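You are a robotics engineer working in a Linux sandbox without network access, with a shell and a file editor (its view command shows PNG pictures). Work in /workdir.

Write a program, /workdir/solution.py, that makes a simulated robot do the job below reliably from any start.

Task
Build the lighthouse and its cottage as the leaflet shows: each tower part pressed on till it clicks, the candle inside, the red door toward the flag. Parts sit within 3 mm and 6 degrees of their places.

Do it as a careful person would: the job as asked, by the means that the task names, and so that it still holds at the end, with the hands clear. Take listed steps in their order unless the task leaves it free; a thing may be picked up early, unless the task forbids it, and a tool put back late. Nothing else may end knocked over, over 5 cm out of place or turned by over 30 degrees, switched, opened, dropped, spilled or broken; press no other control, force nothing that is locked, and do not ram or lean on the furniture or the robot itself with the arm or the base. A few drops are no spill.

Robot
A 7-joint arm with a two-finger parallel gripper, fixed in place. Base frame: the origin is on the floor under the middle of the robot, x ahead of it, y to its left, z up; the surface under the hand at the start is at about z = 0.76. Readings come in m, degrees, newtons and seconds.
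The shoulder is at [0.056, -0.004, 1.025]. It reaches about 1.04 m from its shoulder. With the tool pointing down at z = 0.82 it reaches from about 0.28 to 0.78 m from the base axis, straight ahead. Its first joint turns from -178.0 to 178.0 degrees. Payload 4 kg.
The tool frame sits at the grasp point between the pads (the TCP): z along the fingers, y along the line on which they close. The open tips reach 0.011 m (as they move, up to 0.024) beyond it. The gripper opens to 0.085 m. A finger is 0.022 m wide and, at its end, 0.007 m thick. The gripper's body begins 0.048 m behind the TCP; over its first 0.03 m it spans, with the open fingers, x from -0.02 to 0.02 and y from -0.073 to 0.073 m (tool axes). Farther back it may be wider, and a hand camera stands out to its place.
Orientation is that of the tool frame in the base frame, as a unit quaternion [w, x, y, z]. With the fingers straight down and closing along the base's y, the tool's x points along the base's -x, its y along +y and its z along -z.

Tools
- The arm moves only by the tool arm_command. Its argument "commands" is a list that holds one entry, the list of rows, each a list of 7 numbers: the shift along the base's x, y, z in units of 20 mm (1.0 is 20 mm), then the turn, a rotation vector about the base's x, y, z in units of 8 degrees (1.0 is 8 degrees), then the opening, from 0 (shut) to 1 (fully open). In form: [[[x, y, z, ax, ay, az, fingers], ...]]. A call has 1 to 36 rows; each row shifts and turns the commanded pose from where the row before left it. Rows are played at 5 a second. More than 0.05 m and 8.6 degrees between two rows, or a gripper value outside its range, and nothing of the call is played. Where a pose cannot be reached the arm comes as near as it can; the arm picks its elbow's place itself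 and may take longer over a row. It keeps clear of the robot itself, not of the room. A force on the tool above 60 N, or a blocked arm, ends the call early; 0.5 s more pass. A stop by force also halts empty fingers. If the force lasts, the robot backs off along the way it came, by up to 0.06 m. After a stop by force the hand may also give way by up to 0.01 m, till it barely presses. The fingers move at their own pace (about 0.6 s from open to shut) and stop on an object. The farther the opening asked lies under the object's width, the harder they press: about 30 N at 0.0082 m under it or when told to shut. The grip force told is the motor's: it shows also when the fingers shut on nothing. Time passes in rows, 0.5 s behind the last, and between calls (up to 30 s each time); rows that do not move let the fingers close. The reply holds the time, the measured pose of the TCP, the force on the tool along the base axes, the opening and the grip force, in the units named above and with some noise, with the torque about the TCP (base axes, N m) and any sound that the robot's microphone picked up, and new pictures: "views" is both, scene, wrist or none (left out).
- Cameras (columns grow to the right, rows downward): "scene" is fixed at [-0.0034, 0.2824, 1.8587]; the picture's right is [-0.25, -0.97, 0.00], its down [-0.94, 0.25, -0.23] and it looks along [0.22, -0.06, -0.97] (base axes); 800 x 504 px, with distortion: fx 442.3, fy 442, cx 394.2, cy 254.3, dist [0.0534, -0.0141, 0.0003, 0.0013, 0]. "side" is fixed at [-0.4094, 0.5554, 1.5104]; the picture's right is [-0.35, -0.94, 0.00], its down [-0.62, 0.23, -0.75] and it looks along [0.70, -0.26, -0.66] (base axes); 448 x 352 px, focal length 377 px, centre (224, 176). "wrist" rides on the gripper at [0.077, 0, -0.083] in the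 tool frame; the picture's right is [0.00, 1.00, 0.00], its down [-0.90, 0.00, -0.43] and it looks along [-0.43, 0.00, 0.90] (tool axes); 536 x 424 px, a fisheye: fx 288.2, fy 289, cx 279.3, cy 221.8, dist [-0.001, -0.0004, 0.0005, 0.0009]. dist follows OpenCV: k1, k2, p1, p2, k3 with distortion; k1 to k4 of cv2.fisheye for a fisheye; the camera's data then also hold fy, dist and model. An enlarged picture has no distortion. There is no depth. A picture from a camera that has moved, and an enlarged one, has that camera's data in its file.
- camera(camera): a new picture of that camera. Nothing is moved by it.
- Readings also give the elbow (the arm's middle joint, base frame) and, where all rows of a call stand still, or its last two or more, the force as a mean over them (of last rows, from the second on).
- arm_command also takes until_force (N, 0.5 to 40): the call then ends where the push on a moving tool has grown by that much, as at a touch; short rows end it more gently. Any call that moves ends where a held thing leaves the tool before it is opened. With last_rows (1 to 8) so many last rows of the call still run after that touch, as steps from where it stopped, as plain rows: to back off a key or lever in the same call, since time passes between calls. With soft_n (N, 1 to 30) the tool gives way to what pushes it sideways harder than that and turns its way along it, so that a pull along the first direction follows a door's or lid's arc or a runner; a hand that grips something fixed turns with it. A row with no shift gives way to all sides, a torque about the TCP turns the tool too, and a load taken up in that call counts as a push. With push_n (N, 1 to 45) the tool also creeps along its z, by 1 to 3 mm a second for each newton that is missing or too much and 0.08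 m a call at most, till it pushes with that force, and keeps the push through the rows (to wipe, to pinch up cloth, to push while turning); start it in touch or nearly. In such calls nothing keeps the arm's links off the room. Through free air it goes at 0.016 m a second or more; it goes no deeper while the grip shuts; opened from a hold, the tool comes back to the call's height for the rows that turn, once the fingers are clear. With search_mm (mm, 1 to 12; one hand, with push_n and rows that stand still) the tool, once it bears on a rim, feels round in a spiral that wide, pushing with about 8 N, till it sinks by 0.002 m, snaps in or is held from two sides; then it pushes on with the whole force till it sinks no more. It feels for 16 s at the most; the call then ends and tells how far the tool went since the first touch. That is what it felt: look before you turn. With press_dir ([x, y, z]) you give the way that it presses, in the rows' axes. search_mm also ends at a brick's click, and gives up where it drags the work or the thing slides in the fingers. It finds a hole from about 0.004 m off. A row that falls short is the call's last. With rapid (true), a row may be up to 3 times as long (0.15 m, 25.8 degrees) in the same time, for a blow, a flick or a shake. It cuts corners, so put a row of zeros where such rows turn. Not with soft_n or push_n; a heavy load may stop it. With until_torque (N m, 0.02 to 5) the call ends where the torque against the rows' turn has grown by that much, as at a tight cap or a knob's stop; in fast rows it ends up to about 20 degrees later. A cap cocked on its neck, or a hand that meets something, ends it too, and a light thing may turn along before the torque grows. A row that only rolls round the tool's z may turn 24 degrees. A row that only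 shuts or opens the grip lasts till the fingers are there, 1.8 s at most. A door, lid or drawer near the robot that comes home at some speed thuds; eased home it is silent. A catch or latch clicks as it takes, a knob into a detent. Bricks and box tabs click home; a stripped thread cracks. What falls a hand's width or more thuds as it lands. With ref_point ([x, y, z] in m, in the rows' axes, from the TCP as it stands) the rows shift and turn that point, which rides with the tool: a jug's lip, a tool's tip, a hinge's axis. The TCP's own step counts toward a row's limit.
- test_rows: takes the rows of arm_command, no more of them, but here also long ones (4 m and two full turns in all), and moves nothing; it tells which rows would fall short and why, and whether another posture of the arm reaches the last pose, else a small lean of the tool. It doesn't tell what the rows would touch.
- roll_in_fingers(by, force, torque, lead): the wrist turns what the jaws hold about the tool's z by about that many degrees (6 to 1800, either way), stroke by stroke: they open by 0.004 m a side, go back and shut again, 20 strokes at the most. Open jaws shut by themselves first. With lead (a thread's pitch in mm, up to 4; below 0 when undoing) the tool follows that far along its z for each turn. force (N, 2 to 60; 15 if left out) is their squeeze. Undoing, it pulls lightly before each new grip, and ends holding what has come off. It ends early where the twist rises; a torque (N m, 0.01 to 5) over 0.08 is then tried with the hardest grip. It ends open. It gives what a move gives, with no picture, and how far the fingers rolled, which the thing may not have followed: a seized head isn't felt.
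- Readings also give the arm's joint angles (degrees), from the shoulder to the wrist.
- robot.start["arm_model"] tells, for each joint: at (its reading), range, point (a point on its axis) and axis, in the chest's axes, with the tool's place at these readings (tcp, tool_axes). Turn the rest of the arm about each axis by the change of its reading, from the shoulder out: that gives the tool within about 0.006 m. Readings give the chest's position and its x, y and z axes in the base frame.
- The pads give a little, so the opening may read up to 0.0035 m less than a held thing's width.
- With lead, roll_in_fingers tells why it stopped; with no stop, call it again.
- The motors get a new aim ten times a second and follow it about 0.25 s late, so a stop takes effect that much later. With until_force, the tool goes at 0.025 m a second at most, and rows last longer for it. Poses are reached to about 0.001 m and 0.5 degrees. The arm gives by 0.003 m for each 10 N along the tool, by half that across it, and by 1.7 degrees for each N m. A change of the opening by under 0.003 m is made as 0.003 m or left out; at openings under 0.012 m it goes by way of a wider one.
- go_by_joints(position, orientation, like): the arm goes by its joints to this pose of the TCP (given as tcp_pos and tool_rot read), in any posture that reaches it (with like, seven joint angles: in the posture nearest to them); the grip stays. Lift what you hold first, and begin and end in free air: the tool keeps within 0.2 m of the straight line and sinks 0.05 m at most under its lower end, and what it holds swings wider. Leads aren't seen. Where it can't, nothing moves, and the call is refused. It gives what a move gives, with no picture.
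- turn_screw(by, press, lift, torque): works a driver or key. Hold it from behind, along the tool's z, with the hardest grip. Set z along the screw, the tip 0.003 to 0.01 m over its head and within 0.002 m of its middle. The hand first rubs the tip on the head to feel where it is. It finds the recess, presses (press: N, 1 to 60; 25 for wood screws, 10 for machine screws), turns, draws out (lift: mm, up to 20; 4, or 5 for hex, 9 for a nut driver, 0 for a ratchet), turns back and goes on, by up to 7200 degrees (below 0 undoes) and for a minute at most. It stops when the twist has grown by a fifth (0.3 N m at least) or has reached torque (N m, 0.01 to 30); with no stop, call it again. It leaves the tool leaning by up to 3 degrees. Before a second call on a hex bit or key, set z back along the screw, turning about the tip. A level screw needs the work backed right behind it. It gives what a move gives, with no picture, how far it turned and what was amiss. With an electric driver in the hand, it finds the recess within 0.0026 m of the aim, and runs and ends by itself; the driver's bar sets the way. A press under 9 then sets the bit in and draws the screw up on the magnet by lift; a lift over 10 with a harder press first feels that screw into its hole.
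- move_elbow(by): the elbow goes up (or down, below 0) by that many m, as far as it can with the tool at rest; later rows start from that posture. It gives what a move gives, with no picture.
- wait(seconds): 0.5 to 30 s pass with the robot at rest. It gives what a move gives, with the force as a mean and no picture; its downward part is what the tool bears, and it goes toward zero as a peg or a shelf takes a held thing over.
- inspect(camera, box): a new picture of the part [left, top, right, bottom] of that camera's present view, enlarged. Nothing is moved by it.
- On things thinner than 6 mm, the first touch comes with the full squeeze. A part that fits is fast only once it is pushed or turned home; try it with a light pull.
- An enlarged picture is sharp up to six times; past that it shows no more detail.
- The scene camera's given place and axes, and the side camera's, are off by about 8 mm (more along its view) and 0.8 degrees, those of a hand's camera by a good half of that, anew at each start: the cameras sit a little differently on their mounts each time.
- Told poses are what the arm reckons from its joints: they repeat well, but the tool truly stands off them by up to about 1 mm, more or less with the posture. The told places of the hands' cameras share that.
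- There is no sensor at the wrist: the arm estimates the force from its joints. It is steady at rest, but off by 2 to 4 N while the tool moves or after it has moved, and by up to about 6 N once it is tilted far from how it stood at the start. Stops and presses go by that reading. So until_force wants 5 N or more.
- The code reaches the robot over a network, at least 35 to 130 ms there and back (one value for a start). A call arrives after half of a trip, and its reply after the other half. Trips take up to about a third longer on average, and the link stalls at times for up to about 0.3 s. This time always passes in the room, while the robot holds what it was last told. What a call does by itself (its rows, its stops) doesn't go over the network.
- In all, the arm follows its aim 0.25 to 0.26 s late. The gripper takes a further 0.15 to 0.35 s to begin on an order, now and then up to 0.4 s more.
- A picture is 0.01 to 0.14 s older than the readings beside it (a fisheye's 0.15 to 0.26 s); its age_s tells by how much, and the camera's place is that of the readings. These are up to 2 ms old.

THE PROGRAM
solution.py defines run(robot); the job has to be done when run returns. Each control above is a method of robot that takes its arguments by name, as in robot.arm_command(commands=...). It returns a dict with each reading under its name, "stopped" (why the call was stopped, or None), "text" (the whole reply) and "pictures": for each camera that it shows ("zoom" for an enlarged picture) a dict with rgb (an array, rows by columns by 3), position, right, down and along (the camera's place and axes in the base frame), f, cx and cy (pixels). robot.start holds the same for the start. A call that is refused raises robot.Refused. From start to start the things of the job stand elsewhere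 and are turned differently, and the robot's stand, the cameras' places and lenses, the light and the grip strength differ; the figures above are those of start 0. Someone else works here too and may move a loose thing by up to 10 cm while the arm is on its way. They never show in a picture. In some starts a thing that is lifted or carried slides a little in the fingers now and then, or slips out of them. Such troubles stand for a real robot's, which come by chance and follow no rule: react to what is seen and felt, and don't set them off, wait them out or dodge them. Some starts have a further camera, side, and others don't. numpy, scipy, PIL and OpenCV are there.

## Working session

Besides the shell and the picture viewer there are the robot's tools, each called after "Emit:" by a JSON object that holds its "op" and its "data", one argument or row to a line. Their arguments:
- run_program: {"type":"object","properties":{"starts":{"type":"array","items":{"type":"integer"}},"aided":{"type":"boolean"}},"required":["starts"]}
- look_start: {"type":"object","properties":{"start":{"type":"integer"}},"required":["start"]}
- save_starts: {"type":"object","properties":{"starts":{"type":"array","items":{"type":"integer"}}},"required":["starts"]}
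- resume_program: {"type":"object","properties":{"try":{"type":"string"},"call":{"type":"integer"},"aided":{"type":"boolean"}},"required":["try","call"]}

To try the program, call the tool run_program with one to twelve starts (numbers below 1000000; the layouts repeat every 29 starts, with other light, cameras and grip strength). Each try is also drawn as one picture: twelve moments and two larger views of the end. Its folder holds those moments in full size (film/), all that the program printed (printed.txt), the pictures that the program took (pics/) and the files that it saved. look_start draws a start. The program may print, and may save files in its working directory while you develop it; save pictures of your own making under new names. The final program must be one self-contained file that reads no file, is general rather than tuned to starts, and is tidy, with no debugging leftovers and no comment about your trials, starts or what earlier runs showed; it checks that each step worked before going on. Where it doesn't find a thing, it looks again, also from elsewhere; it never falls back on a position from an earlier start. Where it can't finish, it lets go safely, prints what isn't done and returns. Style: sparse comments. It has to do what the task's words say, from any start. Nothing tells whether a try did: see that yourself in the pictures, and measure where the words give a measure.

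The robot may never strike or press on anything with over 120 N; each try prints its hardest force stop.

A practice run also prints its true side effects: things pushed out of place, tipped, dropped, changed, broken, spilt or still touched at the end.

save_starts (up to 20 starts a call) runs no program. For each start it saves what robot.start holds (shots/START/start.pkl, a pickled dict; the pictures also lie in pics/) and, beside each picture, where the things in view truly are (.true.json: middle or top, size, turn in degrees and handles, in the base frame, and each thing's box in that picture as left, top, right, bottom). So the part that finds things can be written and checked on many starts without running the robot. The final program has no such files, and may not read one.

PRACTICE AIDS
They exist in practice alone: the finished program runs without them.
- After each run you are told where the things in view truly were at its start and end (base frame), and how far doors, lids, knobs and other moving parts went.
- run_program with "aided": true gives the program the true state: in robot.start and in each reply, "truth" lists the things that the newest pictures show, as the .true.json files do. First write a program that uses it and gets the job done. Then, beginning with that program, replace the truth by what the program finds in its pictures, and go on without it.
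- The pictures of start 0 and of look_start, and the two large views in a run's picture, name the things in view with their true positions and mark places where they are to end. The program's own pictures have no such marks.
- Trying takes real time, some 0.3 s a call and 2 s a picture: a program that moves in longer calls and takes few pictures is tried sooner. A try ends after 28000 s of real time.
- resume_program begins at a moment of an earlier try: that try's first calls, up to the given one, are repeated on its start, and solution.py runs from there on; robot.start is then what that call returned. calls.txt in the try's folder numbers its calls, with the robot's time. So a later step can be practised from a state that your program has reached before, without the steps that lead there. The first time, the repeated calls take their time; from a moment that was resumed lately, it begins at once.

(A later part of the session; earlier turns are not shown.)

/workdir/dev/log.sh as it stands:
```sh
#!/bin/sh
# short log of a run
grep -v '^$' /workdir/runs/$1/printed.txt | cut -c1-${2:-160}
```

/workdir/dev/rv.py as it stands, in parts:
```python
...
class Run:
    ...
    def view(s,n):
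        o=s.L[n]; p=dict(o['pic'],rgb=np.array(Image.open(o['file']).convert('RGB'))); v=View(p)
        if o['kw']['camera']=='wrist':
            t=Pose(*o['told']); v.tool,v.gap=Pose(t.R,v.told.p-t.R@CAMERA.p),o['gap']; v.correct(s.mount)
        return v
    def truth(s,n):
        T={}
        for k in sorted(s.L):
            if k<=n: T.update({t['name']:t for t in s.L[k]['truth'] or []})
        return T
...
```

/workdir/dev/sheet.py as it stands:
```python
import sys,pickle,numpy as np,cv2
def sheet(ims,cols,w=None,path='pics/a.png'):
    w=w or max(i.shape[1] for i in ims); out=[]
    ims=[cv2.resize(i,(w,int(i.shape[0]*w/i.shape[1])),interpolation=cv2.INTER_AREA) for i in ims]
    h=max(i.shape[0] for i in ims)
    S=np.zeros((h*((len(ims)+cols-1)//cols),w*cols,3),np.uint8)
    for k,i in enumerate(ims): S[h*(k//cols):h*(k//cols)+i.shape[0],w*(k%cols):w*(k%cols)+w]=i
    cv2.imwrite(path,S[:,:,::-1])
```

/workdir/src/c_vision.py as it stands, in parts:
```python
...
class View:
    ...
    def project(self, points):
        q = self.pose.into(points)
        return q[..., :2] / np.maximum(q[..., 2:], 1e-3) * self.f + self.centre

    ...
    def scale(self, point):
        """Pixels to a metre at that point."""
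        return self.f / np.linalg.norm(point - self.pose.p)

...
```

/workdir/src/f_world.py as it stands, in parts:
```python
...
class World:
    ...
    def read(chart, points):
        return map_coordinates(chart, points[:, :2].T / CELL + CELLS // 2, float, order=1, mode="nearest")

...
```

```bash
cd /workdir; cat src/g_find.py src/j_scout.py src/f_world.py
```

```text
# ---------------------------------------------------------------- finding things

def spot_grass(view, height):
    """The middles of the large patches of grass within the arm's reach, the largest first."""
    places = grid(Z * height, 0.9, 0.01)
    side = int(np.sqrt(len(places)))
    green, spots = view.tint("grass", places), []
    share = cv2.blur(green.reshape(side, side), (11, 11)).ravel()
    while share.max() > 0.35 and len(spots) < 3:
        near = np.linalg.norm(places - places[share.argmax()], axis=1) < 0.15
        spots.append(np.average(places[near], 0, green[near]))
        share[near] = 0
    return spots


def sight_island(shape, view, near, spread, yaws, others=()):
    """The island's pose as one view shows it, and the score."""
    places = grid(near + Z * shape.skin[:, 2].min(), spread, 3 * MM)
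    poses = [fit(shape, pose, [view], (3, 2, 1.5, 1.5, 1, 1, 0.6), stiffness_of(0.5, 5, 5, 10), others)
             for _, pose in search(shape, [turn(Z, yaw) for yaw in yaws], places, [view], 3 * MM, 1)[:3]]
    pose = max(poses, key=lambda pose: edge_score(shape, pose, [view], others, 0.5))
    pose = fit(shape, pose, [view], (0.6, 0.4, 0.3, 0.2, 0.2), stiffness_of(2, 5, 5, 10), others)
    return pose, appraise(shape, pose, [view], others, False)


def calibrate(sightings, table):
    """How the camera sits on the hand, and the island's pose, from (view, island in the camera's frame)."""
    first = sightings[0][0].pose @ sightings[0][1]
    centre = ISLAND.middle

    def unpack(x):
        mount = Pose().turned(spin(x[:3]), CAMERA.p).shifted(x[3:6])
        return mount, Pose(turn(Z, x[6]), x[7:])

    def misfit(x):
        mount, island = unpack(x)
        terms = [x[:3] / np.radians(0.6), x[3:6] / (5 * MM), [(x[9] - table - GRASS) / (2 * MM)]]
        for view, seen in sightings:
            view.correct(mount)
            pose = view.pose @ seen
            terms += [(pose(centre) - island(centre)) / (0.5 * MM),
                      np.degrees(rotvec(pose.R @ island.R.T)) / [0.5, 0.5, 0.15]]
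        return np.concatenate(terms)

    guess = np.r_[np.zeros(6), heading(first.R[:, 0]), first.p]
    x = least_squares(misfit, guess, loss="soft_l1", f_scale=2, x_scale="jac").x
    return unpack(x)


def spot_boards(views, near, table):
    """The rough poses of the wooden boards that lie on the cloth round a point."""
    places = grid(level(near) + Z * table, 0.6, 0.01)
    places = places[np.max([view.tint("wood", places) for view in views], 0) > 0.3]
    boards = []
    for score, pose in search(BOARD_ON_CLOTH, [turn(Z, yaw) for yaw in range(0, 180, 6)], places, views, 0.01, 0.25):
        if all(np.linalg.norm(pose.p - other.p) > 0.22 for _, other in boards):
            boards.append((score, pose))
    return boards[:2]


def appraise(shape, pose, views, others=(), by_colour=True):
    """From 0 to 1: how well the views bear out that the shape is there."""
    blur = 0.7 / min(view.scale(pose.p) for view in views) / MM
    score = edge_score(shape, pose, views, others, blur)
    return score * (0.3 + 0.7 * colour_score(shape, pose, views, others)) if by_colour else score


def sight_flat(shape, views, near, spread, yaws, reach):
    """The pose of a thing that lies flat with its foot at the height of a point, and the score."""
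    found = search(shape, [turn(Z, yaw) for yaw in yaws], grid(near, spread, reach), views, reach, 1)
    poses = [fit(shape, pose, views, reach / MM * np.array([1, 0.7, 0.5, 0.3, 0.2]), FLAT) for _, pose in found[:5]]
    return max(((edge_score(shape, pose, views), pose) for pose in poses), key=lambda f: f[0])


def credit(part, pose, views, world):
    """The appraisal of a loose part, lowered where it would hang in the air or lie in an unusual way."""
    others = world.things(part)
    hover = abs(world.room(pose(part.shape.skin), world.ground() + others).min())
    usual = not part.stands or angle(pose.R[:, 2], Z) < 35
    borne = 0.5 + 0.5 * np.exp(-(hover / 0.006) ** 4)
    return appraise(part.shape, pose, views, others) * borne * (1 if usual else 0.9)


def sightings_of(part, views, centre, half, world, thorough=True):
    """The likely poses of a part round a point, as (score, pose), best first."""
    shape, others = part.shape, world.things(part)
    places = grid(centre, half, 3 * MM)
    places[:, 2] = world.floor(places)
    shown = np.array([view.holds(view.project(places)) for view in views])
    likely = shown.any(0) & world.open_table(places)
    if half > 0.05:
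        likely &= world.room(places + Z * 0.008, [body for body in world.bodies(part) if body[0] is not SHORE]) > 0
        for point in part.not_at:
            likely &= np.linalg.norm((places - point)[:, :2], axis=1) > 0.02
    if part.colour:
        rises = np.outer([0.003, 0.01, 0.018] if thorough else [0.01 if part.stands else 0.003], Z)
        around = places[:, None] + np.vstack([Z * 0, circle(6) * 3.5 * MM]) + rises[:, None, None]
        suits = np.array([view.tint(part.colour, around).mean(2) > 0.35 for view in views])
        likely &= (suits | ~shown[:, None]).all(0).any(0)
    starts = []
    for _, pose in search(shape, part.turns(thorough), places[likely], views, 3 * MM):
        if len(starts) < 10 and all(np.linalg.norm(pose(shape.middle) - other(shape.middle)) > 0.012
                                    or np.abs(part.look(pose.R) - part.look(other.R)).max() > 0.3 for other in starts):
            starts.append(pose)
    last = max(0.3, 0.6 / views[0].scale(centre) / MM)
    poses = [fit(shape, pose, views, np.geomspace(3, last, 9), others=others) for pose in starts]
    return sorted(((credit(part, pose, views, world), pose) for pose in poses), key=lambda f: -f[0])


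def sightings_at_seat(part, guess, views, world):
    """The likely poses of a part that is on its seat, or caught askew on it, as (score, pose)."""
    shape, others, seat = part.shape, world.things(part), world.island @ part.seat
    turns = [seat.R @ turn(Z, yaw) for yaw in range(0, 1 if part.round else part.period, 6)]
    leaning = [turn(axis, 15) @ seat.R for axis in circle(8)]
    starts = [guess] + [pose for turns in (turns, leaning)
                        for _, pose in search(shape, turns, grid(seat.p, 0.01, 3 * MM), views, 3 * MM, 1)[:3]]
    poses = [fit(shape, pose, views, np.geomspace(2, 0.3, 7), others=others) for pose in starts]
    return [(appraise(shape, pose, views, others), pose) for pose in poses]


def take_stock(parts, scenes, world):
    """Gives a pose to those of the parts that show in any (views, centre, half)."""
    for clear, thorough in itertools.product((False, True), repeat=2):
        offers = [(score, part, pose) for part in parts if not part.pose and part.shape.clear == clear
                  for scene in scenes for score, pose in sightings_of(part, *scene, world, thorough)]
        for score, part, pose in sorted(offers, key=lambda offer: -offer[0]):
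            inside = world.room(pose(part.shape.skin), world.things(part)) < -2 * MM
            middle = pose(part.shape.middle)
            alone = all(np.linalg.norm(middle - at(shape.middle)) > 0.014 for shape, at in world.things(part))
            if not part.pose and score > (0.22 if thorough else 0.36) and inside.mean() < 0.03 and alone:
                part.pose = pose


def still_there(part, views, world):
    """Refits a part where the views show it; tells False if they show that it is gone."""
    others = world.things(part)
    views = [view for view in views if in_sight(part.shape, part.pose, view, others) > 0.7]
    if not views:
        return True
    pose = fit(part.shape, part.pose, views, (1.5, 1, 0.7, 0.5), stiffness_of(2, 3, 3, 1.5), others)
    if appraise(part.shape, pose, views, others) < 0.2:
        return False
    if not part.placed:
        part.pose = pose
    return True


def face_marks(part, pose, views, others=()):
    """Turns a pose about its axis till the part's dark patches lie where the views show them.
    Also tells how clearly that turn beats the others."""
    yaws = np.arange(0, part.period, 1.5 if part.round else 180)
    marks = np.vstack([part.marks @ turn(Z, yaw).T for yaw in yaws])
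    wall = marks * [1, 1, 0] + Z * 0.026
    votes = np.zeros(len(marks))
    for view in views:
        eye, green = pose.into(view.pose.p), view.rgb[..., 1].astype(float)
        facing = (unit(eye - marks) * unit(marks * ([1, 1, 0] if part.round else [0, 1, 0]))).sum(1)
        seen = (facing > 0.2) & ~view.covered(pose(marks), others)
        dark = 1 - green[view.pixels(pose(marks))] / (green[view.pixels(pose(wall))] + 1)
        votes += seen * facing * (np.clip(dark, 0, 0.6) - 0.3)
    votes = votes.reshape(len(yaws), -1).sum(1)
    best = yaws[votes.argmax()]
    weights = np.maximum(votes - (votes.max() + np.median(votes)) / 2, 0) + 1e-9 * (yaws == best)
    offsets = wrap(yaws - best, part.period)
    yaw = best + np.average(offsets, weights=weights * (np.abs(offsets) < 20))
    return pose @ Pose(turn(Z, yaw)), float(votes.max() - votes.min())


# ---------------------------------------------------------------- looking round

# where the camera stands: distance, lean away from the robot, lean to its left, roll
ROUND_ISLAND = [(0.21, 0, 0.5, 75), (0.3, -0.2, 0.3, 20), (0.21, 0, -0.5, -75), (0.19, 0, 0, -10)]
FROM_AFAR = [(0.42, 0, 0.35, 0), (0.42, 0, -0.35, 0)]
CLOSE_UP = [(0.2, -0.2, 0.6, 40), (0.2, -0.2, -0.6, -40)]
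OVERHEAD = (0.4, 0, 0, 0)
SCAN = 0.23
NOWHERE = "it is nowhere in sight"


class Scout:
    """Takes the camera round and keeps the world up to date."""

    def __init__(self, robot, arm, world):
        self.robot, self.arm, self.world, self.surveyed = robot, arm, world, False

    def visit(self, point, stop):
        distance, away, left, roll = stop
        out = unit(level(point))
        pose = self.arm.vantage(point, distance, Z + away * out + left * np.cross(Z, out), roll)
        if pose:
            self.arm.travel(pose)
        return pose is not None

    def views_of(self, point, half, stops):
        views = [self.arm.look(point, half) for stop in stops if self.visit(point, stop)]
        if not views:
            raise Trouble("the camera cannot get there")
        return views

    def overviews(self):
        """Views of the table: from the fixed cameras, then from the hand at several headings."""
        for name, picture in self.robot.start["pictures"].items():
            if name != "wrist":
                corners = [0, 0, *picture["rgb"].shape[1::-1]]
                yield View(self.robot.inspect(camera=name, box=corners)["pictures"]["zoom"])
        for degrees in (0, 40, 80, -40, -80):
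            if self.visit(turn(Z, degrees) @ X * 0.55 + Z * self.world.table, OVERHEAD):
                yield self.arm.look_wide()

    def find_island(self):
        """Finds the island and, by it, how the camera sits on the hand. Gives wide views of the table."""
        height = self.world.table + GRASS
        for overview in self.overviews():
            for spot in spot_grass(overview, height):
                if not self.visit(spot, OVERHEAD):
                    continue
                wide = self.arm.look_wide()
                spot = min(spot_grass(wide, height) or [spot], key=lambda other: np.linalg.norm(other - spot))
                view = self.arm.look(spot, 0.14)
                pose, score = sight_island(ISLAND, view, spot, 0.045, range(0, 360, 5))
                if score > 0.3 and self.gauge(view, pose):
                    wide.correct(self.arm.mount)
                    return [overview, wide]
        raise Trouble("the island is not in sight")

    def gauge(self, view, pose):
        arm, world = self.arm, self.world
        world.move_island(pose)
        sightings = [(view, view.pose.inv() @ pose)]
        for stop in ROUND_ISLAND:
            if self.visit(pose.p, stop):
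                view = arm.look(pose.p, 0.09)
                seen, score = sight_island(ISLAND, view, level(pose.p) + Z * (world.table + GRASS), 0.018,
                                           [heading(pose.R[:, 0])])
                if score > 0.3:
                    sightings.append((view, view.pose.inv() @ seen))
        if len(sightings) < 4:
            return False
        arm.mount, island = calibrate(sightings, world.table)
        world.move_island(island)
        world.table = island.p[2] - GRASS
        return True

    def refit_island(self, views, others):
        """Follows a small shift of the island; tells whether the views show it there."""
        world, shape = self.world, self.world.assembly()
        pose = fit(shape, world.island, views, (2, 1.5, 1, 0.7, 0.5, 0.3, 0.2), stiffness_of(0.01, 0.5, 3, 0.5), others)
        seen = appraise(shape, pose, views, others, False) > 0.3
        if seen:
            world.move_island(pose)
        return seen

    def check_island(self, view, held=()):
        """Refits the island where it was, or else looks for it again; tells whether it had stayed."""
        world, shape = self.world, self.world.assembly()
        if self.refit_island([view], held):
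            return True
        for stop in (OVERHEAD, *FROM_AFAR):
            if not self.visit(world.island.p, stop):
                continue
            view = self.arm.look(world.island.p, 0.22)
            last = world.island.p
            spots = [spot for spot in spot_grass(view, last[2]) if np.linalg.norm(spot - last) < 0.2]
            for spot in spots[:1] + [last]:
                pose, score = sight_island(shape, self.arm.look(spot, 0.15), spot, 0.045, range(0, 360, 5))
                if score > 0.3:
                    world.move_island(Pose(pose.R, level(pose.p) + Z * last[2]))
                    return False
        raise Trouble("the island is not in sight")

    def note_board(self, views, near, spread, yaws):
        """Takes note of a board near a point, and of the block on it, if the views show them."""
        world = self.world
        score, board = sight_flat(BOARD_ON_CLOTH, views, level(near) + Z * world.table, spread, yaws, 0.005)
        if score > 0.5:
            world.boards = [other for other in world.boards if np.linalg.norm(other.p - board.p) > 0.2] + [board]
            score, holder = sight_flat(HOLDER, views, board.p, 0.125, [heading(board.R[:, 0])], 0.003)
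            world.holder = holder if score > 0.4 else world.holder

    def survey(self):
        """Finds the island, the boards and as many parts as show on and round the boards."""
        world, scenes = self.world, []
        overviews = self.find_island()
        side = np.cross(Z, unit(level(world.island.p)))
        for shift in (0, 0.3, -0.3):
            if shift and self.visit(world.island.p + shift * side, OVERHEAD):
                overviews = [self.arm.look_wide()]
            world.map_table(overviews[-1:])
            for _, rough in spot_boards(overviews, world.island.p, world.table):
                if all(np.linalg.norm(rough.p - board.p) > 0.15 for board in world.boards):
                    views = self.views_of(rough.p, SCAN, FROM_AFAR)
                    self.note_board(views, rough.p, 0.05, heading(rough.R[:, 0]) + np.r_[-8:9:4, 82:99:4])
                    world.map_table(views)
                    scenes.append((views, rough.p, SCAN))
            if len(world.boards) > 1:
                break
        take_stock(world.parts, scenes, world)
        self.surveyed = True

    def review(self, views, but=None):
        """Updates the loose parts that the views should show."""
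        for part in self.world.parts:
            if part.pose and not part.placed and part is not but and not still_there(part, views, self.world):
                part.lose()

    def scan(self, centre):
        world = self.world
        views = self.views_of(centre, SCAN, FROM_AFAR)
        for board in list(world.boards):
            if np.linalg.norm(board.p - centre) < 0.15 and edge_score(BOARD_ON_CLOTH, board, views) < 0.45:
                self.note_board(views, board.p, 0.12, heading(board.R[:, 0]) + np.r_[-44:45:4])
        world.map_table(views)
        self.review(views)
        return views, centre, SCAN

    def haunts(self, part):
        """The places to look for a part: where it was last, the boards, the island, then along the table."""
        world = self.world
        side = np.cross(Z, unit(level(world.island.p))) if len(world.boards) < 2 else unit(
            world.boards[0].p - world.boards[1].p)
        places = [board.p for board in world.boards] + [world.island.p + shift * side for shift in (0, 0.55, -0.55)]
        if part.last_at is not None:
            places = [part.last_at] + sorted(places, key=lambda place: np.linalg.norm(place - part.last_at))
        return [level(place) + Z * (world.table + BOARD_TOP) for place in places]

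    def confirm(self, part):
        """Looks closely at a part; tells whether it is where it was thought to be."""
        world, shape = self.world, part.shape
        centre, others = part.pose(shape.middle), world.things(part)
        views = self.views_of(centre, max(0.07, shape.radius + 0.025), CLOSE_UP)
        self.review(views, part)
        if world.at_seat(part):
            found = sightings_at_seat(part, part.pose, views, world)
        else:
            pose = fit(shape, part.pose, views, np.geomspace(3, 0.3, 9), others=others)
            found = sightings_of(part, views, centre, 0.021, world) + [(credit(part, pose, views, world), pose)]
        score, pose = max(found, key=lambda f: f[0])
        if score < 0.25:
            part.not_at.append(centre)
            part.lose()
            return False
        part.pose, part.views = pose, views
        if world.at_seat(part):
            self.refit_island(views, [(shape, pose)])
        if part.marks is not None:
            self.face(part, views)
        return True

    def face(self, part, views):
        """Tells the turn of a part by its windows, or by its door, for which a long wall has to show."""
        pose, margin = face_marks(part, part.pose, views, self.world.things(part))
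        centre = pose(part.shape.middle)
        out = unit(level(centre))
        for normal in sorted((pose.R[:, 1], -pose.R[:, 1]), key=lambda normal: normal @ out):
            stop = (0.22, 0.65 * normal @ out, 0.65 * normal @ np.cross(Z, out), 0)
            if not part.round and margin < 0.6 and self.visit(centre, stop):
                views = views + [self.arm.look(centre, 0.05)]
                pose, margin = face_marks(part, pose, views, self.world.things(part))
        part.pose = pose

    def locate(self, part):
        """Makes sure of a loose part's pose, hunting for it if need be."""
        world, was_at_seat = self.world, part.pose and self.world.at_seat(part)
        if part.pose and self.confirm(part):
            return
        if part.handled:
            stayed = self.check_island(*self.views_of(world.island.p, 0.14, [OVERHEAD]))
            if not (stayed and was_at_seat):
                last_at, part.pose = part.last_at, world.island @ part.seat
                if self.confirm(part):
                    return
                part.last_at = last_at
        for centre in self.haunts(part):
            try:
                scene = self.scan(centre)
            except Trouble:
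                continue
            for _ in range(3):
                take_stock([other for other in self.world.parts if not other.pose], [scene], self.world)
                if not part.pose:
                    break
                if self.confirm(part):
                    return
        part.not_at.clear()
        raise Trouble(NOWHERE)


# ---------------------------------------------------------------- the table

CELL, CELLS = 0.01, 241


class World:
    """What is known of the table and the things on it."""

    def __init__(self):
        self.table, self.parts = 0.76, kit()
        self.island, self.holder, self.boards = None, None, []
        self.places = grid(Z * self.table, CELL * (CELLS // 2 + 0.1), CELL)
        self.cloth, self.bare = np.zeros((2, CELLS * CELLS), bool)
        self.top, self.clutter = np.ones((CELLS, CELLS), np.uint8), np.ones((CELLS, CELLS))

    def ground(self):
        bodies = [(BOARD, board) for board in self.boards] + [(HOLDER, self.holder)]
        return [body for body in bodies + [(SHORE, self.island), (ISLAND, self.island)] if body[1]]

    def things(self, without=None):
        return [(part.shape, part.pose) for part in self.parts if part.pose and part is not without]

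    def bodies(self, without=None):
        return self.ground() + self.things(without)

    def assembly(self):
        """The island with the parts that are in place."""
        return Group([(ISLAND, Pose())] + [(part.shape, part.seat) for part in self.parts if part.placed])

    def move_island(self, pose):
        self.island = Pose(turn(Z, heading(pose.R[:, 0])), pose.p)
        for part in self.parts:
            if part.placed:
                part.pose = self.island @ part.seat

    def misfit(self, part):
        """How far a part is from its seat: sideways, in height, in tilt and in turn."""
        pose = (self.island @ part.seat).inv() @ part.pose
        yaw = wrap(heading(pose.R[:, 0]), part.period) if part.period else 0
        shift = pose.p + (pose.R[:, 2] - Z) * part.shape.middle[2]
        return np.linalg.norm(shift[:2]), shift[2], angle(pose.R[:, 2], Z), abs(yaw)

    def at_seat(self, part):
        return np.linalg.norm(part.pose.p - self.island(part.seat.p)) < 0.02 and angle(part.pose.R[:, 2], Z) < 30

    def in_tower(self, part):
        return part.at == TOWER_AT and self.at_seat(part)

    def floor(self, points):
        """The likely height of the ground under each point."""
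        on_island = SHORE.distance(self.island.into(points) * [1, 1, 0] - Z * MM) < 0
        return self.table + np.where(on_island, GRASS, 0.7 * BOARD_TOP)

    def map_table(self, views):
        """Finds the cloth's extent, and the large patches that show no cloth, wood or grass: the other things."""
        places = self.places
        for view in views:
            cloth, wood, grass = (view.tint(hue, places) > 0.6 for hue in ("cloth", "wood", "grass"))
            seen = cloth | wood | grass
            seen[seen] = ~view.covered(places[seen])
            self.cloth, self.bare = self.cloth | (seen & cloth), self.bare | seen
        self.bare |= self.room(places + Z * 0.006, self.ground(), 0.005) < 0.004
        cloth, strange = (cv2.medianBlur(m.reshape(CELLS, CELLS).astype(np.uint8), 3) for m in (self.cloth, ~self.bare))
        self.top = cv2.fillConvexPoly(0 * cloth, cv2.convexHull(cv2.findNonZero(cloth)), 1)
        middle = places[self.top.ravel() > 0].mean(0)
        in_front = (places - middle) @ unit(level(middle)) < 0
        strange &= self.top | ~in_front.reshape(CELLS, CELLS)
        large = cv2.morphologyEx(strange, cv2.MORPH_OPEN, np.ones((7, 7)))
        for _ in range(3):
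            large = strange & cv2.dilate(large, np.ones((3, 3)))
        outside, inside = (cv2.distanceTransform(m, cv2.DIST_L2, 5) for m in (1 - large, large))
        self.clutter = np.minimum(outside - inside + large - 0.5, CELLS) * CELL

    @staticmethod
    def read(chart, points):
        return map_coordinates(chart, points[:, :2].T / CELL + CELLS // 2, float, order=1, mode="nearest")

    def clear_of_clutter(self, points):
        """How far each point is from the other things on the table, which are low or lean back."""
        height = points[:, 2] - self.table
        return np.maximum(self.read(self.clutter, points) + 0.5 * np.maximum(height - 0.08, 0), height - 0.3)

    def open_table(self, points):
        near_top = cv2.dilate(self.top, np.ones((3, 3)))
        return (self.read(near_top, points) > 0.5) & (self.read(self.clutter, points) > -0.02)

    def room(self, points, bodies, reach=0.05, table=True):
        """How far each point is from the bodies and the table, up to reach."""
        room = np.minimum(points[:, 2] - self.table, reach) if table else np.full(len(points), reach)
        for shape, pose in bodies:
            near = np.linalg.norm(points - pose(shape.middle), axis=1) < shape.radius + reach
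            if near.any():
                room[near] = np.minimum(room[near], shape.distance(pose.into(points[near])))
        return room
```

```bash
cd /workdir; cat dev/rv.py dev/v.py dev/drop.py; dev/log.sh 042_start756 150 | sed -n '/lantern/,$p' | head -70
```

```text
# offline views of a spy run
import sys,glob,json,pickle,time
import numpy as np
from PIL import Image
exec(''.join(open(f).read() for f in sorted(glob.glob('/workdir/src/*.py'))))
np.set_printoptions(precision=1,suppress=True,linewidth=200)
NAMES={'cottage':'white cottage','flag':'yellow flag pole','roof':'blue cottage roof','gallery':'blue gallery','candle':'battery candle','lantern':'clear lantern','dome':'red dome'}
class Run:
    def __init__(s,run):
        r='/workdir/runs/'+run; P=pickle.load(open(r+'/log.pkl','rb')); s.mount=Pose(*P['mount'])
        files=sorted(glob.glob(r+'/pics/*_zoom.png'),key=lambda f:int(f.split('/')[-1].split('_')[0]))
        s.L={o['n']:dict(o,file=f) for o,f in zip(P['log'],files)}
    def view(s,n):
        o=s.L[n]; p=dict(o['pic'],rgb=np.array(Image.open(o['file']).convert('RGB'))); v=View(p)
        if o['kw']['camera']=='wrist':
            t=Pose(*o['told']); v.tool,v.gap=Pose(t.R,v.told.p-t.R@CAMERA.p),o['gap']; v.correct(s.mount)
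        return v
    def truth(s,n):
        T={}
        for k in sorted(s.L):
            if k<=n: T.update({t['name']:t for t in s.L[k]['truth'] or []})
        return T
    def world(s,n,placed=()):
        w=World(); T=s.truth(n); i=T['rocky island']
        for p in w.parts: p.placed=p.name in placed
        w.move_island(Pose(turn(Z,i['yaw']),[*i['centre'][:2],.79]))
        w.boards=[Pose(turn(Z,T[k]['yaw']),[*T[k]['centre'][:2],.769]) for k in T if k.endswith('board')]
        w.map_table([s.view(k) for k in s.L if k<=n and any(f in s.L[k]['who'] for f in('survey','scan')) and 'gauge' not in s.L[k]['who']][1:])
        return w
import sys,glob,pickle; sys.path.insert(0,'/workdir/dev')
from sheet import *
from PIL import Image
import numpy as np
ims=[]
for a in sys.argv[3:]:
    if 'start' in a:
        r='/workdir/runs/'+a; files=sorted(glob.glob(r+'/pics/*_zoom.png'),key=lambda f:int(f.split('/')[-1].split('_')[0]))
        F=dict(zip([o['n'] for o in pickle.load(open(r+'/log.pkl','rb'))['log']],files)); continue
    ims.append(np.array(Image.open(F[int(a)]).convert('RGB')))
sheet(ims,int(sys.argv[1]),int(sys.argv[2]))

_follow=Arm.follow
_D=dict(rng=None,done=set())
def _dropping(s,poses,pace=0.02,pressing=False,**k):
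    b=_S['b']
    if _D['rng'] is None: _D['rng']=np.random.default_rng(int(abs(b.world.table+s.told.p[0]+s.lens['f'])*1e7)%100000)
    if pace==0.036 and b.part and b.part.name not in _D['done'] and len(poses)>7:
        _D['done'].add(b.part.name); rng=_D['rng']
        if rng.random()<0.45:
            n=int(rng.integers(1,min(len(poses)-1,11))); _follow(s,poses[:n],pace)
            _say('DROPPING',b.part.name,n,len(poses),b.held_pose().p*1e3)
            s.grip(min(s.gap+.008,OPEN)); s.grip(0); return False
    return _follow(s,poses,pace,pressing,**k)
Arm.follow=_dropping
 709 1054 == lantern
 715 1064  confirm lantern True d[-0.5  1.3  0.1] tilt 0.5/0 yaw 0/-72.0 0.62
 715 1064  to_seat w42 pitch 0 tip [ 0.  0. 16.] | tilt 1 roll -3 op 60 c0.00 | tilt 0 roll 3 op 60 c0.00 | 0.45 0.0s
 724 1076  reach d[-0.8  1.   0. ] tilt 0.4/0 yaw 0/-72.0 tool err [ 0.1 -0.   0.1] F [-0.1 -1.3  0.9] q [ 32.  56. -10.  62.   9.  63. -12.]
 725 1078  took gap 40.9
 728 1083 DROPPING lantern 7 12 [420.7 432.8 974.2]
 729 1084    stop: None heard: thud F [-0.4, -1.2, 0.6] gap 0.0488
 730 1086 TROUBLE in travel : the arm was stopped on its way
 730 1086 TROUBLE in attempt : the arm was stopped on its way
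 734 1092 == lantern
 737 1094  island True [0.2 0.  0.6] -0.6 0.69
 743 1101  LOST lantern
 743 1101  confirm lantern False NO POSE 
 749 1109  scan [420.5 432.6 768.9] ['lantern']
 755 1121  confirm lantern True d[-0.6  0.8  0.4] tilt 0.4/180 yaw 0/25.0 0.59
 755 1121  to_seat w42 pitch 0 tip [ 0.  0. 16.] | tilt 0 roll -46 op 60 c0.01 | tilt 0 roll 4 op 60 c0.00 | 0.52 0.1s
 757 1131  UNTWIST [50. 21. -1. 60.  0. 99. -6.]
 764 1141  reach d[-0.6  0.8  0.3] tilt 0.2/180 yaw -0/25.0 tool err [ 0.1 -0.3 -1. ] F [-1.  -0.2  1.3] q [ 57.  37.   6. 107.  -6.  37. -47.]
 765 1143  took gap 41.6
 769 1149  island True [-0.3 -0.1  0.3] -0.2 0.65
 770 1149  grasp change [-0.8 -0.1  0.7] [0.7 0.2 0. ] 0.59 d[-2.   0.6 -1. ] tilt 0.6/179 yaw 60/84.0
 773 1153  grasp change [-0.1 -0.1 -0.1] [ 0.6 -0.1 -0. ] 0.55 d[-1.7  0.4 -0.6] tilt 0.7/180 yaw 60/84.0
 774 1154  lined up [ 0.1  0.1 11.1] 0.2 F [-0.9 -1.1  0.3]
 777 1159    creep [-0.2 -0.1 -0.9] 0.3 F [-0.8 -1.2  3.8]
 777 1159  slid True [-0.2 -0.1 -0.9] F [-0.8 -1.2  3.8]
 780 1163 == lantern
 786 1171   refit True [-0.2 -0.1 -0. ] -0.6
 786 1171  confirm lantern True d[-0.5  1.3  0.6] tilt 0.3/180 yaw 60/84.0 0.58 seat [0.4 0.4 0.3 0. ]
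 786 1171  pressing tilt 0 roll 0 c0.00
 792 1182    creep [ 0.2  0.8 -0.3] 0.2 F [-3.  -2.1  9.7]
 793 1184    push 20 [ 0.2  0.8 -0.3] -> [ 0.7  0.5 -1.2] 0.2 F [-1.  -1.5 18.2] gap 32.9
 794 1186    push 25 [ 0.7  0.5 -1.2] -> [ 0.5  0.7 -1.1] 0.4 F [-1.2 -2.2 24.9] gap 31.9
 795 1187    push 30 [ 0.5  0.7 -1.1] -> [ 0.4  0.5 -1.4] 0.4 F [-0.8 -1.8 29.3] gap 32.9
 796 1189    push 35 [ 0.4  0.5 -1.4] -> [-0.1  0.3 -1.4] 0.5 F [ 0.2 -1.8 33.7] gap 33.3
 797 1190    push 40 [-0.1  0.3 -1.4] -> [ 0.4  0.3 -1.5] 0.3 F [ 0.3 -1.3 37.7] gap 33.6
 798 1192    stop: row 5: the held thing left the tool heard: None F [-0.3, -1.0, 2.7] gap 0.0412
 799 1193  press False 5
 799 1193 == lantern
 805 1201   refit True [-0.  -0.1 -0.3] -0.6
 805 1201  confirm lantern True d[-0.5  1.3  0.5] tilt 0.1/180 yaw -46/84.0 0.59 seat [0.2 0.6 0.1 0. ]
 805 1201  pressing tilt 0 roll 0 c0.00
 812 1213    creep [ 0.2  0.4 -0.3] 0.3 F [-2.2 -2.5  9.5]
 813 1214    push 20 [ 0.2  0.4 -0.3] -> [-0.  -0.9 -0.6] 0.4 F [-1.9 -0.7 18.1] gap 31.5
 814 1216    push 25 [-0.  -0.9 -0.6] -> [-0.4 -0.8 -0.7] 0.5 F [-1.4 -1.1 23.5] gap 31.9
 815 1217    push 30 [-0.4 -0.8 -0.7] -> [ 0.2 -0.2 -0.7] 0.4 F [-2.6 -1.5 27. ] gap 31.9
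 816 1218    push 35 [ 0.2 -0.2 -0.7] -> [-0.2 -0.1 -0.8] 0.5 F [-2.2 -1.3 32.4] gap 32.5
 817 1220    push 40 [-0.2 -0.1 -0.8] -> [ 0.2  0.2 -0.7] 0.4 F [-2.5 -3.5 36.4] gap 31.5
 818 1222    stop: row 4: the held thing left the tool heard: None F [-0.9, -0.1, 1.1] gap 0.0312
 822 1227  island True [-0.6 -0.3  0.2] -0.5 0.66
 822 1227  MEND large white storey
 822 1227  pressing tilt 72 roll -27 c0.65
 828 1244    push 20 [ 0.1 -0.3  0.2] -> [ 0.1 -0.4  0.1] 0.7 F [-3.5 -0.7 15.4] gap 56.8
 829 1245    push 25 [ 0.1 -0.4  0.1] -> [ 0.2 -0.1 -1.1] 0.5 F [-4.5 -2.6 19.8] gap 56.8
 830 1246    push 30 [ 0.2 -0.1 -1.1] -> [ 0.2 -0.2 -2.7] 0.7 F [-4.3 -1.8 23.6] gap 56.8
 835 1261  UNTWIST [63. 20. -0. 61.  0. 99. -6.]
 838 1264  island True [-1.3 -0.3  0.6] -0.4 0.63
 838 1264  MEND large red storey
 838 1264  pressing tilt 72 roll -42 c0.06
 846 1279    push 20 [-0.5 -0.1  0.1] -> [-0.5 -0.2 -0.2] 0.5 F [-2.4  2.5 18.1] gap 52.8
 847 1280    push 25 [-0.5 -0.2 -0.2] -> [-0.4 -0.3 -1.7] 0.6 F [-3.   2.2 21.4] gap 52.8
 848 1282    push 30 [-0.4 -0.3 -1.7] -> [-0.6 -0.3 -5.5] 0.7 F [-2.9  1.5 20.5] gap 52.8
 849 1283    eased [-0.5 -0.4 -5.5] F [-3.4  3.4 -0.3]
 854 1292  island True [-1.5 -0.3  0.6] -0.4 0.62
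 854 1292  MEND small white storey
 854 1292  pressing tilt 72 roll -42 c0.07
 863 1308    push 20 [0.3 0.1 0.6] -> [ 0.4 -0.1  0.5] 0.5 F [-3.9 -0.5 18.5] gap 48.8
 864 1309    push 25 [ 0.4 -0.1  0.5] -> [ 0.4 -0.   0.5] 0.4 F [-4.9 -1.1 23.2] gap 48.8
 865 1310    push 30 [ 0.4 -0.   0.5] -> [ 0.5 -0.1  0.5] 0.5 F [-4.6  0.8 28.3] gap 48.8
 866 1312    eased [ 0.5 -0.2  0.6] F [-5.   1.9  0.5]
 871 1319  island True [-1.5  0.5  1.1] -0.6 0.60
```

```bash
cd /workdir; python3 dev/v.py 3 520 042_start756 712 715 783 752 755 786
```

```text
(no output)
```

View /workdir/pics/a.png

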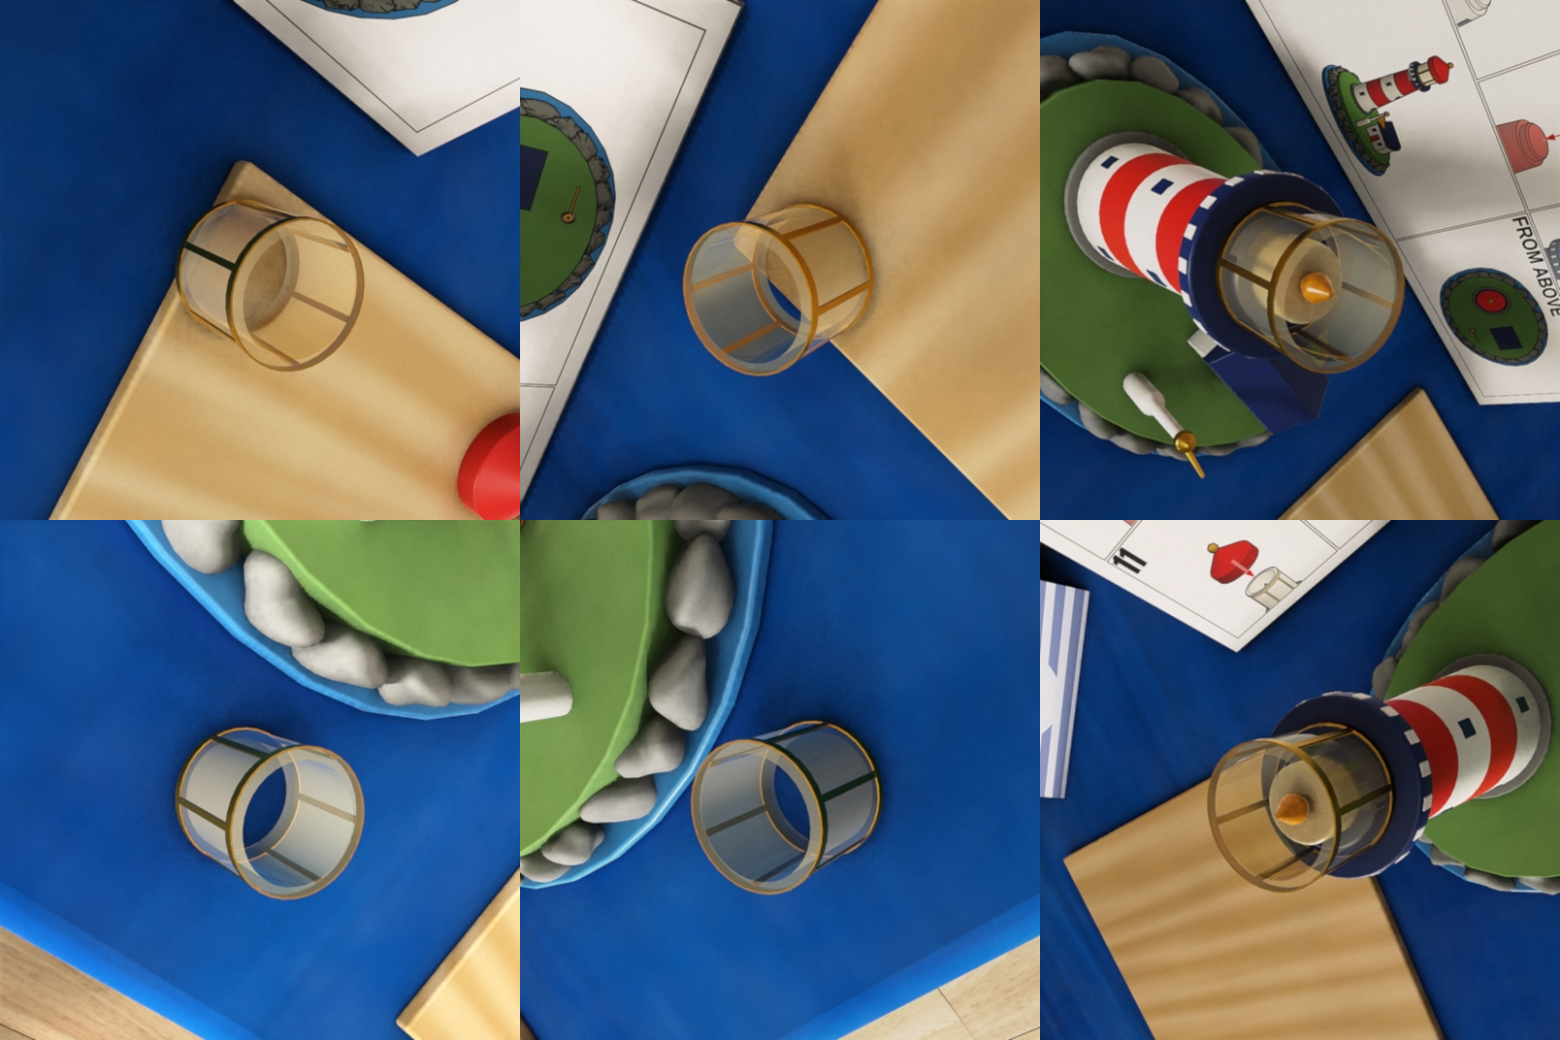

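```bash
cd /workdir; cat > /tmp/a.py <<'E'
exec(open('/workdir/dev/rv.py').read())
R=Run('042_start756')
ims=[]
for n in (712,715,752,755):
    v=R.view(n); t=R.truth(n)['clear lantern']
    c=np.array(t['centre']); print(t)
    im=Image.fromarray(v.rgb); w,h=im.size; print(w,h)
    u=v.project(c[None])[0]; s=v.scale(c)*0.034
    ims.append(np.array(im.crop((int(u[0]-s),int(u[1]-s),int(u[0]+s),int(u[1]+s))).resize((700,700),Image.LANCZOS)))
Image.fromarray(np.vstack([np.hstack(ims[:2]),np.hstack(ims[2:])])).save('/workdir/pics/a.png')
E
python3 /tmp/a.py; cat src/c_vision.py
```

```text
{'name': 'clear lantern', 'centre': [0.562, 0.372, 0.788], 'size': [0.042, 0.042, 0.038], 'yaw': -72.0, 'tilt': 0, 'foot_top_z': [0.769, 0.807]}
536 536
{'name': 'clear lantern', 'centre': [0.562, 0.372, 0.788], 'size': [0.042, 0.042, 0.038], 'yaw': -72.0, 'tilt': 0, 'foot_top_z': [0.769, 0.807]}
536 536
{'name': 'clear lantern', 'centre': [0.328, 0.345, 0.779], 'size': [0.042, 0.042, 0.038], 'yaw': 25.0, 'tilt': 180, 'foot_top_z': [0.76, 0.798]}
536 536
{'name': 'clear lantern', 'centre': [0.328, 0.345, 0.779], 'size': [0.042, 0.042, 0.038], 'yaw': 25.0, 'tilt': 180, 'foot_top_z': [0.76, 0.798]}
536 536


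# ---------------------------------------------------------------- seeing

# log(red / green), log(blue / green) and how far a shade may stray from them
HUES = {"grass": (-0.27, -0.72, 0.2), "cloth": (-1.1, 0.67, 0.55), "wood": (0.21, -0.45, 0.2),
        "white": (0.03, -0.08, 0.15), "cream": (0.1, -0.3, 0.18), "red": (1.3, -0.15, 0.65),
        "navy": (-0.1, 0.45, 0.3), "yellow": (0.27, -1.3, 0.55)}
BINS = 8


def percent(shares):
    return np.rint(100 * shares).astype(np.int8)


class View:
    """An undistorted picture with the place of its camera and, for the hand camera, of the tool."""

    def __init__(self, picture):
        self.rgb = picture["rgb"]
        self.size = np.array(self.rgb.shape[1::-1])
        self.f, self.centre = picture["f"], np.array([picture["cx"], picture["cy"]])
        self.told = Pose(np.stack([picture[k] for k in ("right", "down", "along")], 1), picture["position"])
        self.pose, self.tool, self.gap = self.told, None, None
        lab = cv2.GaussianBlur(cv2.cvtColor(self.rgb.astype(np.float32) / 255, cv2.COLOR_RGB2Lab), (0, 0), 0.9)
        self.gx, self.gy = cv2.Sobel(lab, -1, 1, 0, scale=1 / 8), cv2.Sobel(lab, -1, 0, 1, scale=1 / 8)
        self.noise = float(np.median(np.sqrt((self.gx ** 2 + self.gy ** 2).sum(2))))

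    def tints(self):
        """How well each pixel suits each colour, in per cent and in the order of HUES."""
        r, g, b = np.log(cv2.GaussianBlur(self.rgb.astype(np.float32), (0, 0), 1) + 8).transpose(2, 0, 1)
        return np.stack([percent(np.exp(-(((r - g - u) ** 2 + (b - g - v) ** 2) / spread ** 2) ** 2))
                         for u, v, spread in HUES.values()])

    def strokes(self):
        """The strength of edges at each pixel, in per cent, by their direction."""
        xx, xy, yy = ((a * b).sum(2) for a, b in ((self.gx, self.gx), (self.gx, self.gy), (self.gy, self.gy)))
        across = [np.sqrt(np.abs(xx * c * c + 2 * xy * c * s + yy * s * s))
                  for c, s, _ in circle(2 * BINS)[:BINS].tolist()]
        return np.stack([percent(self.strength(across[i], across[i - BINS // 2])) for i in range(BINS)])

    def layers(self, reach):
        """Strokes spread over reach pixels, then the tints; the picture's rim stands for what is unseen."""
        disc = cv2.getStructuringElement(cv2.MORPH_ELLIPSE, (2 * int(0.6 * reach + 0.5) + 1,) * 2)
        spread = [cv2.GaussianBlur(cv2.dilate(s / np.float32(100), disc), (0, 0), 0.5 * reach) for s in self.strokes]
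        common = 0.5 * sum(spread) / BINS
        layers = np.stack([*(percent(s - common) for s in spread), *self.tints])
        layers[:, [0, -1]] = layers[:, :, [0, -1]] = 20
        return layers

    def pixels(self, points):
        """Rows and columns, kept inside the picture."""
        uv = np.clip(self.project(points) + 0.5, 0, self.size - 1).astype(int)
        return uv[..., 1], uv[..., 0]

    def tint(self, colour, points):
        return self.tints[list(HUES).index(colour)][self.pixels(points)] / 100 * self.holds(self.project(points))

    def correct(self, mount):
        self.pose = self.tool @ mount @ self.tool.inv() @ self.told

    def project(self, points):
        q = self.pose.into(points)
        return q[..., :2] / np.maximum(q[..., 2:], 1e-3) * self.f + self.centre

    def holds(self, uv, margin=3):
        return ((uv > margin) & (uv < self.size - 1 - margin)).all(-1)

    def scale(self, point):
        """Pixels to a metre at that point."""
        return self.f / np.linalg.norm(point - self.pose.p)

    def covered(self, points, others=()):
        hidden = ~self.holds(self.project(points))
        bodies = list(others) + ([(hand(self.gap), self.tool)] if self.tool else [])
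        for shape, pose in bodies:
            hidden |= shape.hides(pose.into(points), pose.into(self.pose.p), -0.3 * MM)
        return hidden

    def contrast(self, uv, normals):
        """How steeply the colour changes across and along each line."""
        where = uv.astype(np.float32)
        gx, gy = (cv2.remap(g, where, None, cv2.INTER_LINEAR) for g in (self.gx, self.gy))
        nx, ny = normals[..., :1], normals[..., 1:]
        return np.linalg.norm(gx * nx + gy * ny, axis=-1), np.linalg.norm(gy * nx - gx * ny, axis=-1)

    def strength(self, across, lengthwise):
        net = np.maximum(across - 2 * lengthwise - 1.5 * self.noise, 0)
        return net / (net + 2)

    def edges_near(self, uv, normals, reach):
        steps = np.arange(-reach - 1, reach + 2)
        across, lengthwise = self.contrast(uv[:, None] + steps[:, None] * normals[:, None], normals[:, None])
        before, here, after = across[:, :-2], across[:, 1:-1], across[:, 2:]
        fine = 0.5 * (before - after) / np.minimum(before - 2 * here + after, -1e-6)
        peak = (here > before) & (here >= after)
        return steps[1:-1] + fine.clip(-0.5, 0.5), self.strength(here, lengthwise[:, 1:-1]) * peak


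@functools.lru_cache(maxsize=None)
def some(count, most):
    return np.random.default_rng(0).permutation(count)[:most]


def facing_edges(shape, pose, view, most=None):
    """The edge points on the camera's side of a shape, with their normals in the picture."""
    eye = pose.into(view.pose.p)
    points, tangents = shape.edges(eye)
    if most:
        points, tangents = (a[some(len(a), most)] for a in (points, tangents))
    seen = ~shape.hides(points, eye)
    points, tangents = pose(points[seen]), tangents[seen] @ pose.R.T
    return points, unit(view.project(points + 1e-4 * tangents) - view.project(points))[:, ::-1] * [1, -1]


def facing_skin(shape, pose, view, most):
    """The coloured points on the camera's side of a shape, with their places in HUES."""
    painted = np.flatnonzero(shape.colours != "")
    painted = painted[some(len(painted), most)]
    painted = painted[~shape.hides(shape.skin[painted], pose.into(view.pose.p))]
    return pose(shape.skin[painted]), np.array([list(HUES).index(c) for c in shape.colours[painted]], int)


def in_sight(shape, pose, view, others=()):
    """The share of a shape's near side that the view shows."""
    points = facing_edges(shape, pose, view, 200)[0]
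    return float(np.mean(~view.covered(points, others))) if len(points) else 0.0


def trace(shape, pose, view, others=()):
    """The edge points of a shape that the view should show, with their pixels and normals."""
    points, normals = facing_edges(shape, pose, view)
    seen = ~view.covered(points, others)
    return points[seen], view.project(points[seen]), normals[seen]


class Match:
    """The picture's edges near those of a placed shape, and how they shift as the shape moves."""

    def __init__(self, shape, pose, view, blur, others=()):
        self.view = view
        self.points, uv, normals = trace(shape, pose, view, others)
        self.blur = max(0.8, blur * view.scale(pose.p))
        self.offsets = self.strengths = np.zeros((0, 1))
        if len(uv):
            self.offsets, self.strengths = view.edges_near(uv, normals, int(3 * self.blur) + 1)
        q = view.pose.into(self.points)
        self.pull = np.c_[normals, -(normals * q[:, :2]).sum(1) / q[:, 2]] * view.f / q[:, 2:] @ view.pose.R.T

    def jacobian(self, about):
        return np.c_[np.cross(self.points - about, self.pull), self.pull]

    def pair(self, moved=0.0):
        """For each point the offset of its likely edge, and the trust in it."""
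        near = self.strengths * np.exp(-0.5 * ((self.offsets - np.reshape(moved, (-1, 1))) / self.blur) ** 2)
        total = near.sum(1)
        return (near * self.offsets).sum(1) / (total + 1e-9), total / (total + 0.1)


def solve(matches, jacobians, stiffness, offset):
    """The step that lays the shapes' edges on the pictures' edges, held back by a prior."""
    step = np.zeros(len(offset))
    for _ in range(4):
        H, b = np.diag(stiffness), -stiffness * offset
        for match, J in zip(matches, jacobians):
            aim, trust = match.pair(J @ step)
            weighted = J.T * trust * 0.2 / match.blur ** 2
            H, b = H + weighted @ J, b + weighted @ aim
        step = np.linalg.solve(H, b)
    return step


def stiffness_of(tilt, yaw, shift, rise):
    return 1 / np.array([*np.radians([tilt, tilt, yaw]), shift * MM, shift * MM, rise * MM]) ** 2


FREE = stiffness_of(15, 15, 10, 10)
FLAT = stiffness_of(0.01, 10, 10, 1)


def fit(shape, pose, views, blurs, stiffness=FREE, others=()):
    """Refines a pose from coarse to fine; blurs are in mm."""
    start = pose
    for blur in blurs:
        about = pose(shape.middle)
        matches = [Match(shape, pose, view, blur * MM, others) for view in views]
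        offset = np.r_[rotvec(pose.R @ start.R.T), about - start(shape.middle)]
        step = solve(matches, [m.jacobian(about) for m in matches], stiffness, offset)
        pose = pose.turned(spin(step[:3]), about).shifted(step[3:])
    return pose


def edge_score(shape, pose, views, others=(), blur=0.6):
    trust = np.concatenate([Match(shape, pose, view, blur * MM, others).pair()[1] for view in views])
    return float(trust.sum() / (len(trust) + 5))


def colour_score(shape, pose, views, others=()):
    suits = []
    for view in views:
        points, hues = facing_skin(shape, pose, view, 400)
        suits += list(view.tints[(hues, *view.pixels(points))][~view.covered(points, others)] / 100)
    return float(np.mean(suits)) if suits else 1.0


def standing(shape, R):
    """The pose with that turn whose lowest point is at height 0 and whose axis has its middle over the origin."""
    return Pose(R, -level(R[:, 2] * shape.middle[2]) - Z * (shape.skin @ R[2]).min())


def search(shape, turns, places, views, reach, tile=0.07):
    """Tries a shape standing in every turn at every place.
    Gives (score, pose), best first: one for each turn and tile of the table."""
    if not len(places):
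        return []
    layers = [view.layers(reach * view.scale(places.mean(0))) for view in views]
    stands = [standing(shape, R) for R in turns]
    tiles = np.unique(np.round((places - places.mean(0))[:, :2] / tile), axis=0, return_inverse=True)[1].ravel()
    found = []
    for group in (places[tiles == i] for i in range(tiles.max() + 1)):
        centre = group.mean(0)
        for stand in stands if len(group) > 4 else ():
            pose, scores = stand.shifted(centre), 0
            for view, layer in zip(views, layers):
                points, normals = facing_edges(shape, pose, view, 130)
                bins = np.round(np.arctan2(normals[:, 1], normals[:, 0]) * BINS / np.pi).astype(int) % BINS
                skin, hues = facing_skin(shape, pose, view, 60)
                weights = np.r_[np.full(len(bins), 1 / (len(bins) + 3)), np.full(len(hues), 0.5 / (len(hues) + 1))]
                rows, columns = view.pixels(np.vstack([points, skin]) + (group - centre)[:, None])
                scores = scores + layer[np.r_[bins, BINS + hues], rows, columns] @ weights / 100
            found.append((scores.max() / len(views), stand.shifted(group[scores.argmax()])))
    return sorted(found, key=lambda f: -f[0])


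def grid(centre, half, step):
    steps = np.arange(-int(half / step), int(half / step) + 1) * step
    return centre + np.stack(np.meshgrid(steps, steps, [0.0], indexing="ij"), -1).reshape(-1, 3)
```

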